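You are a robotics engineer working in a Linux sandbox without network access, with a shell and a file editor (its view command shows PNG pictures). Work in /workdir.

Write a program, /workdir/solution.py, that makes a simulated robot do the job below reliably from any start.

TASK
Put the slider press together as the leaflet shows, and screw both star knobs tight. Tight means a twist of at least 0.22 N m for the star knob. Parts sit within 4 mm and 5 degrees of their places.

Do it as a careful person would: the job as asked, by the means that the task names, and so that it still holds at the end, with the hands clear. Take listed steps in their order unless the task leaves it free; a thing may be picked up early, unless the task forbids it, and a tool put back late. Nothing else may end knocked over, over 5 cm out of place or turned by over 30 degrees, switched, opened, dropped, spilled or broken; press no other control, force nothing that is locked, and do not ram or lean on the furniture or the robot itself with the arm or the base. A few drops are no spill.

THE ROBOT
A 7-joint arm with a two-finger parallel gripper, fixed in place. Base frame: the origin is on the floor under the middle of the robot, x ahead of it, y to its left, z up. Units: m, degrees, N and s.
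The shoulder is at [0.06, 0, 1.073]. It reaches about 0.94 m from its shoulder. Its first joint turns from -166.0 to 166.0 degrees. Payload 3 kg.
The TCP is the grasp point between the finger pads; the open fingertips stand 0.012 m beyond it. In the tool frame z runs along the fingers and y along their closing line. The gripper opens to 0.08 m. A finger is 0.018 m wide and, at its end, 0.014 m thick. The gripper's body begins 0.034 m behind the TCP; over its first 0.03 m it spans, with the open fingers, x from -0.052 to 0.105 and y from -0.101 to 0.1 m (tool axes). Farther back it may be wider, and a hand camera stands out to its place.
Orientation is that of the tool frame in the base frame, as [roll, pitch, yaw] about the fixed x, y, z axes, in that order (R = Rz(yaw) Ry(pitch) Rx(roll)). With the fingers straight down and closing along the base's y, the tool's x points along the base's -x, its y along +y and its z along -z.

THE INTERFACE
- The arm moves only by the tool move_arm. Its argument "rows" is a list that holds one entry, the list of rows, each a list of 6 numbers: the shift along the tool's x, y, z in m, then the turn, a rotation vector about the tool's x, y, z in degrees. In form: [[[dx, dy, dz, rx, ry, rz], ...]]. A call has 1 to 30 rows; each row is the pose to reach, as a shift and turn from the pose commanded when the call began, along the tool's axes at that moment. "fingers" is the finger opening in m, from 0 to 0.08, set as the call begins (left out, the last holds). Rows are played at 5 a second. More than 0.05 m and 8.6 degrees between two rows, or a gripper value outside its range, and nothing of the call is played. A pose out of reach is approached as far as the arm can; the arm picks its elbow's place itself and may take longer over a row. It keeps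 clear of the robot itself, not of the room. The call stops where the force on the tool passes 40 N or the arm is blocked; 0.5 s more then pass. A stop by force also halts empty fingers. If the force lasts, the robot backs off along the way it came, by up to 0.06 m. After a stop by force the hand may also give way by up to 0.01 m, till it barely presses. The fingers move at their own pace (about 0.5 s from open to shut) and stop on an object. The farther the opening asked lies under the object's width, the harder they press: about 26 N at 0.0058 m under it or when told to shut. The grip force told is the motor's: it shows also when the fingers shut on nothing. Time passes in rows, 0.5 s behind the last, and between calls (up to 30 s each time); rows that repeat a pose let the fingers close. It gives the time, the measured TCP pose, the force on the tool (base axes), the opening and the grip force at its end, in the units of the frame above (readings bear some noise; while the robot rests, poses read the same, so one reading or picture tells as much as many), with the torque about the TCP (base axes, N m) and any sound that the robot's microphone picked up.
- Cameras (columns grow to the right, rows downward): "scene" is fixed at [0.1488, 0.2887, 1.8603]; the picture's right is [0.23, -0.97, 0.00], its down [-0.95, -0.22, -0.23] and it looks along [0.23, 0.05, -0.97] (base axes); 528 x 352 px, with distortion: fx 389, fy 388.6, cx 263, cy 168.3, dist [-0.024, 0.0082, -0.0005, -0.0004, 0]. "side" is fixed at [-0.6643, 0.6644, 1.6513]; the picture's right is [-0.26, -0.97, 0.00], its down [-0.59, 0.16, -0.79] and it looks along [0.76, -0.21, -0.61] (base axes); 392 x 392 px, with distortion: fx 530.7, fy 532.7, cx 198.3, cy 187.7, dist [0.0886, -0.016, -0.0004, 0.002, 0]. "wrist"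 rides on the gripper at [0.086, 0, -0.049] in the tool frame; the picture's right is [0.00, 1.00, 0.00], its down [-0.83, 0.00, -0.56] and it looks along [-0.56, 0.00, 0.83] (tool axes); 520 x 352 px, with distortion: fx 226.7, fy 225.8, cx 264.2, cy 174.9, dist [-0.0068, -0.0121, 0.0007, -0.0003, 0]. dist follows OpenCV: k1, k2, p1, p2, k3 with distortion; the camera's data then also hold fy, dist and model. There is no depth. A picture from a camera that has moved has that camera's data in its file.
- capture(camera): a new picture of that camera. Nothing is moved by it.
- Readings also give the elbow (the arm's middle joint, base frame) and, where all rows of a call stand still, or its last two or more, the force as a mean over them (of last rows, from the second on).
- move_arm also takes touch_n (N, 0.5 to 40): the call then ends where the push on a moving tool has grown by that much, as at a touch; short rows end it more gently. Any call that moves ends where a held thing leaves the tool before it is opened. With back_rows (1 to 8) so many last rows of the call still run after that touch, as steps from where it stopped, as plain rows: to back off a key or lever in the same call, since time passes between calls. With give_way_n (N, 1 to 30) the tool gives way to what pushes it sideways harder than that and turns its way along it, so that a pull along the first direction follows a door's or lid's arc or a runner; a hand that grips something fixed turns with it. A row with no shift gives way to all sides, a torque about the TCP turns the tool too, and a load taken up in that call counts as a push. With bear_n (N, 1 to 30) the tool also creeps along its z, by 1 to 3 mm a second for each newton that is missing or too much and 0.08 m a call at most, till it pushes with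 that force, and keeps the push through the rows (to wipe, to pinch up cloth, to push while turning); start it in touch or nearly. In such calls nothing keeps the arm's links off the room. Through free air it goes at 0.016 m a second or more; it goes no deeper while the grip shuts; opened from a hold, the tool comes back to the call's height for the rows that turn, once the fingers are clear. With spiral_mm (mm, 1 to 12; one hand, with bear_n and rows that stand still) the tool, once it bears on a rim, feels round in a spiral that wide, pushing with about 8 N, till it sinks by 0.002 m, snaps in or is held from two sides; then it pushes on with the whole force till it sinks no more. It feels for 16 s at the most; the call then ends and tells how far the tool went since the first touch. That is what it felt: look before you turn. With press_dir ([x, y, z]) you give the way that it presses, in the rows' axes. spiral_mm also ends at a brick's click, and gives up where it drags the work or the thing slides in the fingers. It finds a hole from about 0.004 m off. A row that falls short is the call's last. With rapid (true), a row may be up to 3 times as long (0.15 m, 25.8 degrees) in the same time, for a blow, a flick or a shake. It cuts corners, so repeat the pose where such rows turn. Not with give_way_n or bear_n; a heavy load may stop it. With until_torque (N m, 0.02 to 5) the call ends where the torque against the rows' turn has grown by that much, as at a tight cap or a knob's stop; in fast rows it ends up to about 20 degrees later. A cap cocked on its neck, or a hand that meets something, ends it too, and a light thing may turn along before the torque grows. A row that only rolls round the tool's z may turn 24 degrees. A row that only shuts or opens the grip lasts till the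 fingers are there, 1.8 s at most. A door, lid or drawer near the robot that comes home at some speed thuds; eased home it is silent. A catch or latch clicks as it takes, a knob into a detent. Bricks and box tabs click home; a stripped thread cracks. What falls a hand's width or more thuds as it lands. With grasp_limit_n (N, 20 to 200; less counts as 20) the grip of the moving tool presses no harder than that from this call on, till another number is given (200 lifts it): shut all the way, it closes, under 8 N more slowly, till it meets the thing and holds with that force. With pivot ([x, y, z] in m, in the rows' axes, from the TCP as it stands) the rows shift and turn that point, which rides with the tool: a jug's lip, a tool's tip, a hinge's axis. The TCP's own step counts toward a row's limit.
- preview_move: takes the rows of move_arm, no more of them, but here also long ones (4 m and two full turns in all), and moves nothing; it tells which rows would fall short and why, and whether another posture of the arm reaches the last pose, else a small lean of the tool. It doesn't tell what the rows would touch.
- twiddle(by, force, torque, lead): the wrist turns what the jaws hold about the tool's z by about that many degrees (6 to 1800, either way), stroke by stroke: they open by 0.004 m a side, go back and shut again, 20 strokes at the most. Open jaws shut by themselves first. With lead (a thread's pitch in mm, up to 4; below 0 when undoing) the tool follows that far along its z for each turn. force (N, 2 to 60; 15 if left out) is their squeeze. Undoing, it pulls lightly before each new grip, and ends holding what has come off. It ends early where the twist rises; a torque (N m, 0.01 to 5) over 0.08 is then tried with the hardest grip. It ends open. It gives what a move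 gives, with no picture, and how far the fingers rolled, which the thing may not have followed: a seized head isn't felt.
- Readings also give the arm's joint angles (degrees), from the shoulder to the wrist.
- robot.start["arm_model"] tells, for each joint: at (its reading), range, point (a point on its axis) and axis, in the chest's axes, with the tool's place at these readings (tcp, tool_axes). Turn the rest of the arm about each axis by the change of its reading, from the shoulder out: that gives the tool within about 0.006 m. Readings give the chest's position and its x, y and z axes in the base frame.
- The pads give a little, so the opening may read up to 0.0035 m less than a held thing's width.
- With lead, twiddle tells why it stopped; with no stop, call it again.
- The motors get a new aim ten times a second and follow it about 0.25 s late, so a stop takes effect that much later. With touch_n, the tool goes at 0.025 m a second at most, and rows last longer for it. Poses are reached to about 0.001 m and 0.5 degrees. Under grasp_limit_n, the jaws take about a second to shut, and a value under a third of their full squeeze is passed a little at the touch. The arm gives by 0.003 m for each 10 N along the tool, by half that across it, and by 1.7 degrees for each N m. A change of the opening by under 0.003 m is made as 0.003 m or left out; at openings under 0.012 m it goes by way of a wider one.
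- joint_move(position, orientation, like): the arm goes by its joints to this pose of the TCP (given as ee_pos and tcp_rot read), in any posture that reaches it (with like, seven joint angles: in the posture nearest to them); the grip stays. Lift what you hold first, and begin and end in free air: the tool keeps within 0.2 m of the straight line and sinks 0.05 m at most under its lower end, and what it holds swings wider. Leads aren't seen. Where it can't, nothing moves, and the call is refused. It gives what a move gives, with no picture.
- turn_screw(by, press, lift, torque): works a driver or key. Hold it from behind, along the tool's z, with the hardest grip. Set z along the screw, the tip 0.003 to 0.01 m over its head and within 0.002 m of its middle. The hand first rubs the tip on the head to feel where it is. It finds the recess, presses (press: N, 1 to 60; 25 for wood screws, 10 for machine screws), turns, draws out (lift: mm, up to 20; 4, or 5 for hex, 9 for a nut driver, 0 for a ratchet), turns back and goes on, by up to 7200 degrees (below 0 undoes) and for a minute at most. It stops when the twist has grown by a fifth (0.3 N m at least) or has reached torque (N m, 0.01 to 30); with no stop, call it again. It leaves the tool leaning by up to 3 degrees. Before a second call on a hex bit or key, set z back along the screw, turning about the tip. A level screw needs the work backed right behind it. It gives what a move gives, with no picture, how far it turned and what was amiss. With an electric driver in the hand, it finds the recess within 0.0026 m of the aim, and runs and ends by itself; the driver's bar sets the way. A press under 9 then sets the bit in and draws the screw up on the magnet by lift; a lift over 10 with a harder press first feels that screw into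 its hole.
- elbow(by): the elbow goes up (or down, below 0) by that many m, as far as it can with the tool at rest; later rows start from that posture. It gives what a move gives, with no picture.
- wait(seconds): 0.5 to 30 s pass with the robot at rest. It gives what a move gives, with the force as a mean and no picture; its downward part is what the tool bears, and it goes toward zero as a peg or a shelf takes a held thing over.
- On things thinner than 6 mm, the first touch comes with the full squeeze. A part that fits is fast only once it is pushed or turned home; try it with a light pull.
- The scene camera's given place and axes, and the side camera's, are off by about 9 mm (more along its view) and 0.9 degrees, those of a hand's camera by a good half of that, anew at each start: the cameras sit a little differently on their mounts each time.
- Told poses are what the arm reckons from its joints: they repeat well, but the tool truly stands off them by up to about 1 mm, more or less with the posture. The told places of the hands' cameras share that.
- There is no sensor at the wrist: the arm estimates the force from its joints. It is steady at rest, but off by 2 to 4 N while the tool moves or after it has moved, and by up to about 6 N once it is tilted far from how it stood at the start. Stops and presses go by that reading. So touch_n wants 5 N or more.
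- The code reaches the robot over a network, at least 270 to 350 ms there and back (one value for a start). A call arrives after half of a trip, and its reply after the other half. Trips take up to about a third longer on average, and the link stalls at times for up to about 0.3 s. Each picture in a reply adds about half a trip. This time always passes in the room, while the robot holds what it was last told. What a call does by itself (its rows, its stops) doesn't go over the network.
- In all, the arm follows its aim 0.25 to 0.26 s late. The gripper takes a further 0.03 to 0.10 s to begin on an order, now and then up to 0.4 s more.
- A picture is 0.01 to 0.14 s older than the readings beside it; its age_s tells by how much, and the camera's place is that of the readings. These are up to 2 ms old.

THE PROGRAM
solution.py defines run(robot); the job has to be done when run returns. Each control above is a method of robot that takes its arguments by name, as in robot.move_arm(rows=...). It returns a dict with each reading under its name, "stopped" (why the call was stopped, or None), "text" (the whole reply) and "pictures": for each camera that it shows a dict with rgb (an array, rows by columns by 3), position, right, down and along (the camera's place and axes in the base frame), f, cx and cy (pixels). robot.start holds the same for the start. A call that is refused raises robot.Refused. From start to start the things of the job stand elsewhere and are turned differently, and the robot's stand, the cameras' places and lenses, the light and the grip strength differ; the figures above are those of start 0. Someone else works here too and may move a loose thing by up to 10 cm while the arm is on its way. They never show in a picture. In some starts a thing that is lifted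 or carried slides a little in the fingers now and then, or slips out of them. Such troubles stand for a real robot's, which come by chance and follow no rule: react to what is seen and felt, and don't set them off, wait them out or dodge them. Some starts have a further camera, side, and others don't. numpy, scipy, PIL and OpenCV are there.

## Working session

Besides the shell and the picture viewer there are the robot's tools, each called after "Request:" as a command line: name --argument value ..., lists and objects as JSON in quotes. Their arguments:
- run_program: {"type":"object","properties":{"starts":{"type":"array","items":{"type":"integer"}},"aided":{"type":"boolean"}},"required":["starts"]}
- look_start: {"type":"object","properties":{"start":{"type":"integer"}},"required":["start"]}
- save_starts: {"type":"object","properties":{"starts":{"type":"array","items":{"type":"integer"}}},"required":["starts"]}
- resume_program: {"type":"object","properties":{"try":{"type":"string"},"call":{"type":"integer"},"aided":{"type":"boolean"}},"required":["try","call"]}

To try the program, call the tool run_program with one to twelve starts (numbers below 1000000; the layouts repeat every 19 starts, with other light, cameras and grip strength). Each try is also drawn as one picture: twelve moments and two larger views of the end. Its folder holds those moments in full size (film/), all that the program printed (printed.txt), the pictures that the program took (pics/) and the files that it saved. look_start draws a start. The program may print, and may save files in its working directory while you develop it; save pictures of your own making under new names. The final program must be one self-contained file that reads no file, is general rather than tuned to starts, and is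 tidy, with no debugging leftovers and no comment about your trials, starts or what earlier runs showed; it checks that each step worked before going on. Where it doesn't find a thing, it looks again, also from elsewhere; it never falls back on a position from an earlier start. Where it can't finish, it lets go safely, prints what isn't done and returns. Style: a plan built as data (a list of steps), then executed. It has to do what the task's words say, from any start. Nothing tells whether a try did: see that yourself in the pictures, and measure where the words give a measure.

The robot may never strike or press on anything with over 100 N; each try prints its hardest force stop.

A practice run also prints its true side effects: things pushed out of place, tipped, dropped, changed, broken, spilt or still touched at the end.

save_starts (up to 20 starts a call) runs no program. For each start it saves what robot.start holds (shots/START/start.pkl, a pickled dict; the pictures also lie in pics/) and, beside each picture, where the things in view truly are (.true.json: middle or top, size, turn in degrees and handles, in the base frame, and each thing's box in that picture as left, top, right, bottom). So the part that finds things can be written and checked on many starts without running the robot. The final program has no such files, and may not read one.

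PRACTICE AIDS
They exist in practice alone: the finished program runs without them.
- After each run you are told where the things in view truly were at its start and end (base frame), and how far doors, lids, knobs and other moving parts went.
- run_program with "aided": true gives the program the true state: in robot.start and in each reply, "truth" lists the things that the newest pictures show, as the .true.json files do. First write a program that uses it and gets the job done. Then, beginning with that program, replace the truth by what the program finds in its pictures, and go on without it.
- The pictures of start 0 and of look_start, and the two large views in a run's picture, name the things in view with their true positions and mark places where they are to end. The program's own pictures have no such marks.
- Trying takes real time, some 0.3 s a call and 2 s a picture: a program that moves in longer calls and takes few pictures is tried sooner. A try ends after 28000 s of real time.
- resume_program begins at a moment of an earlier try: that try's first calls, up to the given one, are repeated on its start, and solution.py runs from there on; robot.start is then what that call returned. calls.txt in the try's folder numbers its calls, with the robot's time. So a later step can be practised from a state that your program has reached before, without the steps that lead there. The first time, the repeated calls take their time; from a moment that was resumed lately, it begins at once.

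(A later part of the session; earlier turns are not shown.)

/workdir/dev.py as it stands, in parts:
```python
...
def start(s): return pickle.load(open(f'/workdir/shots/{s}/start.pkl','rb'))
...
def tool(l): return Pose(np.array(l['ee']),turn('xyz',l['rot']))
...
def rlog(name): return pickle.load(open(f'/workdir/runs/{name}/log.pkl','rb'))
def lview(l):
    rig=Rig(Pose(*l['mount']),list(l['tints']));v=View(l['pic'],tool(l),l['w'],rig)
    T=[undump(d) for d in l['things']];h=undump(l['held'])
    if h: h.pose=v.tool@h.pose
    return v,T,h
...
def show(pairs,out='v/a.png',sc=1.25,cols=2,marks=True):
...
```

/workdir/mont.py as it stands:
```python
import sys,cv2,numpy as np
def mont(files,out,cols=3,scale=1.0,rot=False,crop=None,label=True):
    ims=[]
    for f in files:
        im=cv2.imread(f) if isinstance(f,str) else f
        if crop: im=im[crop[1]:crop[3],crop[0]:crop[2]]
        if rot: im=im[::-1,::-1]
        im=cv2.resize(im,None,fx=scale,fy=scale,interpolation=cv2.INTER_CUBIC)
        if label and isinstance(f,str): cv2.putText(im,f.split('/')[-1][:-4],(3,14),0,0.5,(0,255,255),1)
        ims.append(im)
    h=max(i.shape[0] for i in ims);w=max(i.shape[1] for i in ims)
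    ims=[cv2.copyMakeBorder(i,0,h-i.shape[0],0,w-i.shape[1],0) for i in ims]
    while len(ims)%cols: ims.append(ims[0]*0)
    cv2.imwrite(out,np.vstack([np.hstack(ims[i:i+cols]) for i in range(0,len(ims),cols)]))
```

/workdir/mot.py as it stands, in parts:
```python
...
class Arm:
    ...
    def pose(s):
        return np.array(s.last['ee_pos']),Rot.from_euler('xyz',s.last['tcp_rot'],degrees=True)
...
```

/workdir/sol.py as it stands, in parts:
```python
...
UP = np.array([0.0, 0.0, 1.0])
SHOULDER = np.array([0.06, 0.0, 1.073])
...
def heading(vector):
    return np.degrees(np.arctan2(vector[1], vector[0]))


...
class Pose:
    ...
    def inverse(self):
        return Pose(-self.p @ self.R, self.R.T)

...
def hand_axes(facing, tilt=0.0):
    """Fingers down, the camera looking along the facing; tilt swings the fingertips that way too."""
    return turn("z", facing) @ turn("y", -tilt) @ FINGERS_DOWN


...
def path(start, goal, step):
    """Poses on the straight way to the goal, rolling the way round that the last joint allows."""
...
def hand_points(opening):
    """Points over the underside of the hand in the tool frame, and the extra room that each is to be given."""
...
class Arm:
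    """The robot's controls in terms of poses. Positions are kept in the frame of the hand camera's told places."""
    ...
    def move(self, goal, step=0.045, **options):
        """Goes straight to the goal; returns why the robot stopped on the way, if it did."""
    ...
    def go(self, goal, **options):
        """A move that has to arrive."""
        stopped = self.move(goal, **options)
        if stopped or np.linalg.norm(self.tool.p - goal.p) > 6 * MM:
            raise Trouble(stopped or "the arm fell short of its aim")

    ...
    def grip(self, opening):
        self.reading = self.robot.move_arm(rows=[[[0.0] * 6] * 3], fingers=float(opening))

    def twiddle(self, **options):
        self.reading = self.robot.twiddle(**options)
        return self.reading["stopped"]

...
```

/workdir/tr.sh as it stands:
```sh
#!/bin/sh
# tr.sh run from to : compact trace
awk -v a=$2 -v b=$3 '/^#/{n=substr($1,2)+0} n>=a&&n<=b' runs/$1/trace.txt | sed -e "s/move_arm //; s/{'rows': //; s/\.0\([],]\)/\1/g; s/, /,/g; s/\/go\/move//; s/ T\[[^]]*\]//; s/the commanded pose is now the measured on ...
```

```bash
cd /workdir
./tr.sh 015_start7 466 511 150 | grep -E "twiddle|lower/move|let_go" | sed 's/twiddle twiddle {[^}]*}//' | cut -c1-130 | awk 'NR<6||NR%3==0'; python - <<'E'
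from dev import *
v,T,h=lview(rlog('014_start0')[-1])
for t in T: print(t.kind.name,t.pose.p*1000,t.pose.yaw)
m=start(0)['arm_model'];print(m['range'],m['at']);print(np.array(m['point'])*1000);print(np.array(m['axis']));print(m['tcp'],m['tool_axes'])
E
cat > probe.py <<'E'

def run(robot):
    arm=Arm(robot)
    spot=np.array([0.25,0.60,0.744]); b=heading(spot-SHOULDER)
    arm.grip(0.02)
    arm.go(Pose(spot+0.2*UP,hand_axes(135)))
    def prev(goal):
        steps=[arm.tool.inverse()@p for p in path(arm.tool,goal,0.2)][:30]
        r=robot.preview_move(rows=[[[*map(float,s.p),*map(float,Rotation.from_matrix(s.R).as_rotvec(degrees=True))] for s in steps]])
        return r
    r=prev(Pose(spot+0.06*UP,hand_axes(135,-75)));print({k:v for k,v in r.items() if k!='pictures'})
    r=prev(Pose(spot+0.06*UP,hand_axes(b,-85)));print({k:v for k,v in r.items() if k!='pictures'})
    for tilt in (0,15,22,30,40,-30,-45,-55,-65,-75,-85):
        R=hand_axes(135,tilt)
        arm.move(Pose(spot+0.12*UP,R)); 
        pts=hand_points(0.02)[0]; h=-(pts@R.T)[:,2].min()
        arm.move(Pose(spot+(h+0.015)*UP,R),step=0.01,touch_n=8)
        s=arm.move(Pose(spot-0.005*UP,R),step=0.0025,touch_n=7)
        l=arm.reading
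        print(tilt,'model %.1f'%(h*1000),'touch',np.round((arm.tool.p-spot)*1000,1),l['tcp_rot'],l['contact_force'],l['ft_torque'],np.round(l['joint angles']),(s or '')[:50])
        if tilt in(-65,-85): robot.capture(camera='side');robot.capture(camera='scene')
        arm.move(Pose(spot+0.12*UP,R))
E
cat sol.py probe.py > solution.py
```

```text
#468 t914 seat/lower/move '5:[-0.1,-0.5,15.7,-0.2,0.3,0.3]','touch_n': 8} -> [275,428.7,855] [-179.9,0,-94.6] F[-2.7,2.2,-1.1] w34
#470 t917 seat/screw/let_go/grip '3:[0,0,0,0,0,0]','fingers': 0.044} -> [275,428.7,855] [-179.9,-0.1,-94.6] F[1,2.3,-1] w44.3 g0 j
#472 t926 seat/screw/ -> [274.3,428.4,855.6] [179.7,-0.1,160] F[0.9,-0.5,-0.8] w54.4
#474 t937 seat/screw/ -> [273.8,428.3,854.6] [179.9,-0.1,159.9] F[0.4,1.2,0.2] w54.4
#476 t949 seat/screw/ -> [273.1,428.2,855] [179.9,0,160] F[-0.3,-1.1,0.6] w54.4 g0 j
#478 t962 seat/screw/ -> [273.3,428,853.9] [-180,0,159.9] F[0.1,1.6,0.5] w54.4 g0 j[
#484 t997 seat/screw/ -> [271.8,427.6,853.4] [-179.9,0.2,159.9] F[0.6,0.7,1.6] w54.0
#490 t1032 seat/screw/ -> [271.3,427.2,852.6] [180,-0.1,160] F[2.1,0.1,0] w52.5 g0 j
#496 t1069 seat/screw/ -> [270.4,427,850.6] [179.3,-0.2,160.2] F[1.6,-0.8,0.5] w53.3
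#502 t1105 seat/screw/ -> [269.1,426.6,849] [179.7,-0.1,160.1] F[0.4,0.3,1.3] w53.3 
#508 t1145 seat/screw/ -> [269.5,426.5,847.4] [179.9,0.1,-99.7] F[0.8,1,-0.4] w52.5 
base [494.98 386.33 740.  ] 40.586321811147535
leaflet [529.66 613.08 740.  ] -48.74002577238209
grey tray [249.54 608.85 740.  ] -45.0769026229179
teal tray [685.89 163.37 740.  ] -41.88587258787637
[[-164.0, 164.0], [-99.0, 99.0], [-164.0, 164.0], [6.0, 174.0], [-164.0, 164.0], [-33.0, 179.0], [-209.0, 119.0]] [-5.1, -33.97, -0.78, 158.85, -0.52, 55.08, -5.5]
[[  60.     0.     0. ]
 [  60.     0.     0. ]
 [-115.9   15.7  262.1]
 [ -47.8    8.5  308.2]
 [ 312.7  -26.6  156.3]
 [ 312.7  -26.6  156.3]
 [ 400.3  -35.    49.3]]
[[ 0.    0.    1.  ]
 [ 0.09  1.    0.  ]
 [-0.56  0.05  0.83]
 [ 0.1   0.99  0.01]
 [ 0.82 -0.08 -0.57]
 [ 0.1   1.    0.  ]
 [ 0.    0.   -1.  ]]
[0.4004, -0.035, -0.0507] [[-1.0, -0.0008, -0.0008], [-0.0008, 1.0, 0.0002], [0.0008, 0.0002, -1.0]]
```

```bash
cd /workdir; ./tr.sh 015_start7 497 509 200 | sed 's/twiddle twiddle {[^}]*}//' | cut -c1-150
```

```text
#497 t1073 seat/screw '16:[-5.3,2.4,1,0.6,0.6,-119.8]'} -> [276.8,427.6,850.1] [179.8,-0.3,-80] F[1.5,-1.8,0.9] w53.3 g0 j[26,15,34,141,-18,28,-24]  
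#498 t1081 seat/screw/ -> [270.1,426.9,850.6] [-179.6,-0.6,160] F[2.6,0.4,-0.4] w53.3 g0 j[46,12,17,142,-7,27,88]  {'fingers rolled': 
#499 t1085 seat/screw '16:[-5.6,2.6,1.4,0.4,-0.8,-120]'} -> [275.8,427.6,848.9] [-179.8,0.1,-79.8] F[-0.9,0.3,-0.5] w53.3 g0 j[27,15,34,141,-19,27,-23
#500 t1092 seat/screw/ -> [269.7,426.7,849.7] [179.6,0,160] F[0.3,1,0.6] w52.5 g0 j[46,12,16,142,-8,26,89]  {'fingers rolled': 120,'st
#501 t1097 seat/screw '16:[-5.8,2.9,1,0.2,0.4,-120]'} -> [276.8,427.4,848.5] [179.8,-0.1,-79.7] F[-0.4,2,0.1] w52.5 g0 j[26,15,34,141,-18,28,-24]  
#502 t1105 seat/screw/ -> [269.1,426.6,849] [179.7,-0.1,160.1] F[0.4,0.3,1.3] w53.3 g0 j[46,12,16,142,-8,26,89]  {'fingers rolled': 12
#503 t1109 seat/screw '16:[-6.4,3.2,0.7,0.3,0.3,-119.9]'} -> [276.4,428,848.8] [179.8,-0.2,-79.8] F[0.5,0.6,0.4] w53.3 g0 j[26,15,34,141,-18,28,-24]  
#504 t1117 seat/screw/ -> [269.5,426.4,849.2] [-179.7,-0.3,160] F[-0.9,0.7,0.9] w53.3 g0 j[46,12,16,142,-7,27,89]  {'fingers rolled': 
#505 t1121 seat/screw '16:[-5.9,3.3,1.2,0.1,-0.5,-120]'} -> [276.9,428,847.9] [-179.8,0.2,-80] F[0.6,0.3,0.9] w53.3 g0 j[27,15,34,141,-19,27,-23]  
#506 t1128 seat/screw/ -> [269.7,426.4,848.5] [179.8,-0.2,160.1] F[1.1,1.1,0.3] w52.5 g0 j[46,12,16,142,-7,26,89]  {'fingers rolled': 
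#507 t1132 seat/screw '16:[-5.8,3.2,1,0.3,0.1,-119.9]'} -> [276.3,427.3,848] [179.8,0.1,-80] F[-0.9,1.6,0.6] w52.5 g0 j[26,15,34,141,-18,27,-24]  
#508 t1145 seat/screw/ -> [269.5,426.5,847.4] [179.9,0.1,-99.7] F[0.8,1,-0.4] w52.5 g0 j[30,14,31,142,-16,27,-5] the twist at the wris
#509 t1146 seat/rise '3:[-0.1,0.1,-70,0,0,0]'} -> [268.5,426,917.5] [179.8,0.1,-99.7] F[1.3,-1.1,0.2] w52.5 g0 j[27,2,37,142,-2,36,-15]  
```

Request:
resume_program --try "014_start0" --call 386

```text
start 0: the program ran to its end; ended at 1084 s after 52 calls; force stops 0; side effects: none; picture: runs/016_start0/film.png
truly, at the start (base frame, m): press base middle [0.497, 0.385, 0.793], turned -140.0 degrees; floor disc middle [0.072, 0.673, 0.746], turned 72.0 degrees; mould ring middle [0.19, 0.668, 0.763], turned -45.0 degrees; patty punch middle [0.38, 0.623, 0.778], turned -45.0 degrees; floor disc middle [0.235, 0.479, 0.75], turned -45.0 degrees; mould ring middle [0.308, 0.551, 0.763], turned -45.0 degrees; patty punch middle [0.601, 0.183, 0.778], turned -117.0 degrees; floor disc middle [0.261, 0.619, 0.75], turned 19.0 degrees; mould ring middle [0.262, 0.74, 0.763], turned -45.0 degrees; patty punch middle [0.675, 0.15, 0.778], turned -42.0 degrees; floor disc middle [0.141, 0.594, 0.75], turned 69.0 degrees; mould ring middle [0.321, 0.682, 0.763], turned -45.0 degrees; patty punch middle [0.752, 0.092, 0.778], turned -28.0 degrees; pressure plate middle [0.75, 0.234, 0.767], turned -42.0 degrees; spacer sleeve middle [0.581, 0.093, 0.775], turned -121.0 degrees; spacer sleeve middle [0.717, 0.016, 0.775], turned 100.0 degrees
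truly, at the end (base frame, m): press base middle [0.495, 0.385, 0.793], turned -140.0 degrees; mould ring middle [0.557, 0.38, 0.777], turned -75.0 degrees; patty punch middle [0.502, 0.446, 0.804], turned -73.0 degrees; mould ring middle [0.435, 0.39, 0.777], turned -102.0 degrees; patty punch middle [0.49, 0.323, 0.804], turned -99.0 degrees; mould ring middle [0.49, 0.324, 0.777], turned 26.0 degrees; patty punch middle [0.435, 0.39, 0.804], turned -25.0 degrees; mould ring middle [0.502, 0.447, 0.777], turned -113.0 degrees; patty punch middle [0.557, 0.38, 0.804], turned 10.0 degrees; pressure plate middle [0.495, 0.385, 0.843], turned 40.0 degrees; spacer sleeve middle [0.575, 0.451, 0.789], turned -97.0 degrees; spacer sleeve middle [0.415, 0.318, 0.789], turned 131.0 degrees; star knob middle [0.415, 0.318, 0.841], turned 116.0 degrees; star knob middle [0.575, 0.452, 0.841], turned 13.0 degrees; grey tray middle [0.251, 0.611, 0.746], turned -45.0 degrees; slider press leaflet middle [0.613, 0.658, 0.873], turned -49.0 degrees
{'stopped': None, 'text': 'every row is in reach', 'every row is in reach': ''}
{'stopped': None, 'text': 'would fall short: row 12, 13, 14, 15, 16, 17, 18, 19 (row 12: the arm is stretched; short by 0.004 m and 3.0 degrees; no clear posture reaches the last pose from here)', 'would fall short': 'row 12, 13, 14, 15, 16, 17, 18, 19 (row 12: the arm is stretched; short by 0.004 m and 3.0 degrees; no clear posture reaches the last pose from here)'}
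0 model 12.0 touch [ 0.7 -0.3 12.6] [179.9, -0.1, -44.9] [0.2, 0.5, 1.4] [0.11, 0.08, 0.08] [ 47.  47.  26. 105. -33.  36. -42.] stopped in row 9: the force on the tool changed by
15 model 13.9 touch [-0.1  0.7 14.5] [-179.9, 15.1, -45.3] [0.0, 1.4, 1.4] [-0.14, 0.13, 0.01] [ 38.  48.  32. 111. -23.  23. -54.] stopped in row 9: the force on the tool changed by
22 model 14.5 touch [ 1.6 -0.2 15. ] [-179.8, 22.1, -45.3] [0.0, 0.4, 2.5] [-0.11, -0.06, 0.36] [ 32.  51.  37. 112. -19.  19. -62.] stopped in row 9: the force on the tool changed by
30 model 23.1 touch [ 0.5  0.6 15.3] [-180.0, 30.0, -45.1] [0.0, -0.3, 1.6] [0.01, -0.13, 0.06] [ 24.  56.  43. 114. -15.  16. -70.] stopped in row 12: the force on the tool changed b
40 model 41.4 touch [ 0.5  0.  23.7] [-179.8, 39.1, -44.9] [-1.7, 1.6, 4.1] [-0.45, -0.23, 0.04] [ 16.  62.  50. 115. -13.  15. -77.] stopped in row 17: the force on the tool changed b
-30 model 14.9 touch [ 0.2  0.1 15.6] [179.9, -30.1, -44.9] [0.0, 2.7, 0.1] [-0.16, 0.19, -0.11] [ 62.  52.  20.  89. -45.  68. -30.] stopped in row 8: the force on the tool changed by
-45 model 14.8 touch [ 0.1 -0.2 15.6] [179.8, -44.8, -44.8] [1.3, 3.3, 0.7] [-0.22, 0.29, -0.31] [ 70.  59.  16.  77. -48.  84. -30.] stopped in row 8: the force on the tool changed by
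-55 model 23.9 touch [ 0.6  0.4 17.1] [-179.8, -54.8, -45.3] [0.1, 1.1, -0.4] [-0.25, 0.24, -0.19] [ 76.  65.  13.  68. -50.  94. -31.] stopped in row 11: the force on the tool changed b
-65 model 33.7 touch [ 0.   0.9 28.3] [-179.9, -64.9, -45.1] [-0.1, 0.8, -0.9] [-0.23, 0.4, -0.16] [ 81.  71.  10.  58. -52. 105. -34.] stopped in row 11: the force on the tool changed b
-75 model 42.4 touch [ 0.5 -0.2 39.3] [-179.9, -75.0, -45.1] [3.2, 2.8, -1.3] [-0.38, 0.33, -0.54] [ 86.  79.   5.  45. -55. 115. -40.] stopped in row 9: the force on the tool changed by
-85 model 49.8 touch [-0.8 -2.9 49.6] [-176.3, -84.9, -48.3] [0.8, 3.9, -0.8] [-0.4, 0.39, -0.47] [ 95.  94. -20.  26. -41. 122. -52.]
```

```bash
cd /workdir
cat > tries.py <<'E'
import glob,re,sys
for f in sorted(glob.glob('runs/%s*/trace.txt'%sys.argv[1])):
    out=[];n=0;k='?';z=[]
    for l in open(f):
        if l.startswith('   hold'): k=l.split()[1][:2]+l.split()[2][:1].replace('w','')
        if 'lower/move' in l: n+=1
        if 'let_go' in l and n: out.append('%s%d'%(k,n) if n>1 else '.');n=0
        if 'TROUBLE' in l: out.append('[!%s%d]'%(k,n));n=0
    print(f[5:-10],' '.join(out))
E
python tries.py 015; ./tr.sh 015_start5 396 460 200 | grep -E "lower/move|confirm" | sed 's/.*->//' | cut -c1-80
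cat > probe.py <<'E'

def run(robot):
    for k in range(4):
        l=robot.twiddle(by=1800,lead=1.25,torque=0.3,force=30)
        print(l['time'],l['ee_pos'],l['tcp_rot'],np.round(l['joint angles']),l['stopped'],l.get('fingers rolled'),l.get('strokes'),l['grip_width'])
E
cat sol.py probe.py > solution.py
```

```text
015_start1 . . fld2 [!fld0] [!fld0] [!fld0] [!fld0]
015_start18 . . . . . . . [!ri0] . . . . pu11 sl4 . . . .
015_start2 [!?0] . . . [!fld0] [!fld0] [!fld0] [!fld0]
015_start4 . . [!fld0] . . . . . . . . . . sl5 . . . .
015_start5 . . . . . . . . . . . . . sl4 . . stk5
015_start6 fld2 . . . . . . . [!ri0] . . . [!pu0] [!pu0] [!pu0] [!pu0]
015_start7 . . [!fld0] . . . . . . . . . . sl4 . . stk6 stk4
015_start9 . . . . [!fld0] . . . . . [!pu0] [!pu12] . . . . sl10 . . [!stk0] [!stk0] [!stk0] [!stk0]
 [370.3,464.9,864.1] [179.9,-1,-100.6] F[0.8,-0.2,1.1] w34.7 g26 j[28,23,28,124,
 [372,463.4,864.1] [179.7,-0.5,-101.1] F[0.7,-0.4,2] w34.5 g26 j[28,23,28,125,-1
 [369.4,465.2,863.4] [179.8,-0.8,-100.9] F[0,-1,2.6] w34.7 g25 j[28,23,28,124,-1
 [368.3,463.9,854.7] [179.8,-0.8,-100.9] F[-1,-1.1,1.9] w34.5 g25 j[28,24,27,125
```

Request:
resume_program --try "015_start7" --call 471

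```text
start 7: the program ran to its end; ended at 1089 s after 4 calls; force stops 0; side effects: none; picture: runs/017_start7/film.png
truly, at the start (base frame, m): press base middle [0.378, 0.441, 0.793], turned 7.0 degrees; floor disc middle [0.095, 0.611, 0.75], turned -21.0 degrees; mould ring middle [0.181, 0.687, 0.763], turned 8.0 degrees; patty punch middle [0.309, 0.694, 0.778], turned -45.0 degrees; floor disc middle [0.139, 0.534, 0.75], turned -97.0 degrees; mould ring middle [0.237, 0.622, 0.763], turned -45.0 degrees; patty punch middle [0.538, 0.295, 0.778], turned -45.0 degrees; floor disc middle [-0.037, 0.703, 0.746], turned 88.0 degrees; mould ring middle [0.192, 0.811, 0.763], turned -45.0 degrees; patty punch middle [0.597, 0.236, 0.778], turned -45.0 degrees; floor disc middle [0.027, 0.768, 0.746], turned 138.0 degrees; mould ring middle [0.25, 0.752, 0.763], turned -45.0 degrees; patty punch middle [0.588, 0.078, 0.778], turned -128.0 degrees; pressure plate middle [0.677, 0.316, 0.767], turned -45.0 degrees; spacer sleeve middle [0.501, 0.222, 0.775], turned 173.0 degrees; spacer sleeve middle [0.665, 0.093, 0.771], turned 61.0 degrees
truly, at the end (base frame, m): press base middle [0.377, 0.441, 0.793], turned 8.0 degrees; floor disc middle [0.328, 0.478, 0.764], turned -46.0 degrees; mould ring middle [0.416, 0.489, 0.777], turned 22.0 degrees; patty punch middle [0.417, 0.49, 0.804], turned -28.0 degrees; floor disc middle [0.34, 0.393, 0.764], turned -53.0 degrees; mould ring middle [0.329, 0.478, 0.777], turned -133.0 degrees; patty punch middle [0.33, 0.477, 0.804], turned -50.0 degrees; floor disc middle [0.415, 0.489, 0.764], turned 68.0 degrees; mould ring middle [0.341, 0.392, 0.777], turned -3.0 degrees; patty punch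 middle [0.341, 0.392, 0.804], turned 17.0 degrees; floor disc middle [0.427, 0.405, 0.764], turned 90.0 degrees; mould ring middle [0.428, 0.404, 0.777], turned -89.0 degrees; patty punch middle [0.428, 0.404, 0.804], turned -95.0 degrees; pressure plate middle [0.378, 0.441, 0.843], turned 8.0 degrees; spacer sleeve middle [0.275, 0.427, 0.789], turned -168.0 degrees; spacer sleeve middle [0.48, 0.455, 0.789], turned 88.0 degrees
981.3 [0.2742, 0.4279, 0.8514] [179.8, 0.1, 149.1] [ 48.  12.  14. 142.  -7.  26.  99.] None 1030.0 7 0.0544
1042.8 [0.2742, 0.4272, 0.8479] [180.0, 0.0, 148.9] [ 50.  13.  12. 142.  -6.  26.  99.] None 900.0 6 0.0544
1077.3 [0.2742, 0.4272, 0.8473] [-180.0, -0.1, -62.2] [ 26.  16.  35. 141. -20.  28. -40.] the twist at the wrist rose to the torque asked for 259.0 4 0.0546
1089.3 [0.2742, 0.4272, 0.8473] [-180.0, -0.2, -63.5] [ 26.  16.  35. 141. -20.  28. -39.] the twist at the wrist rose to the torque asked for 1.0 2 0.0525
```

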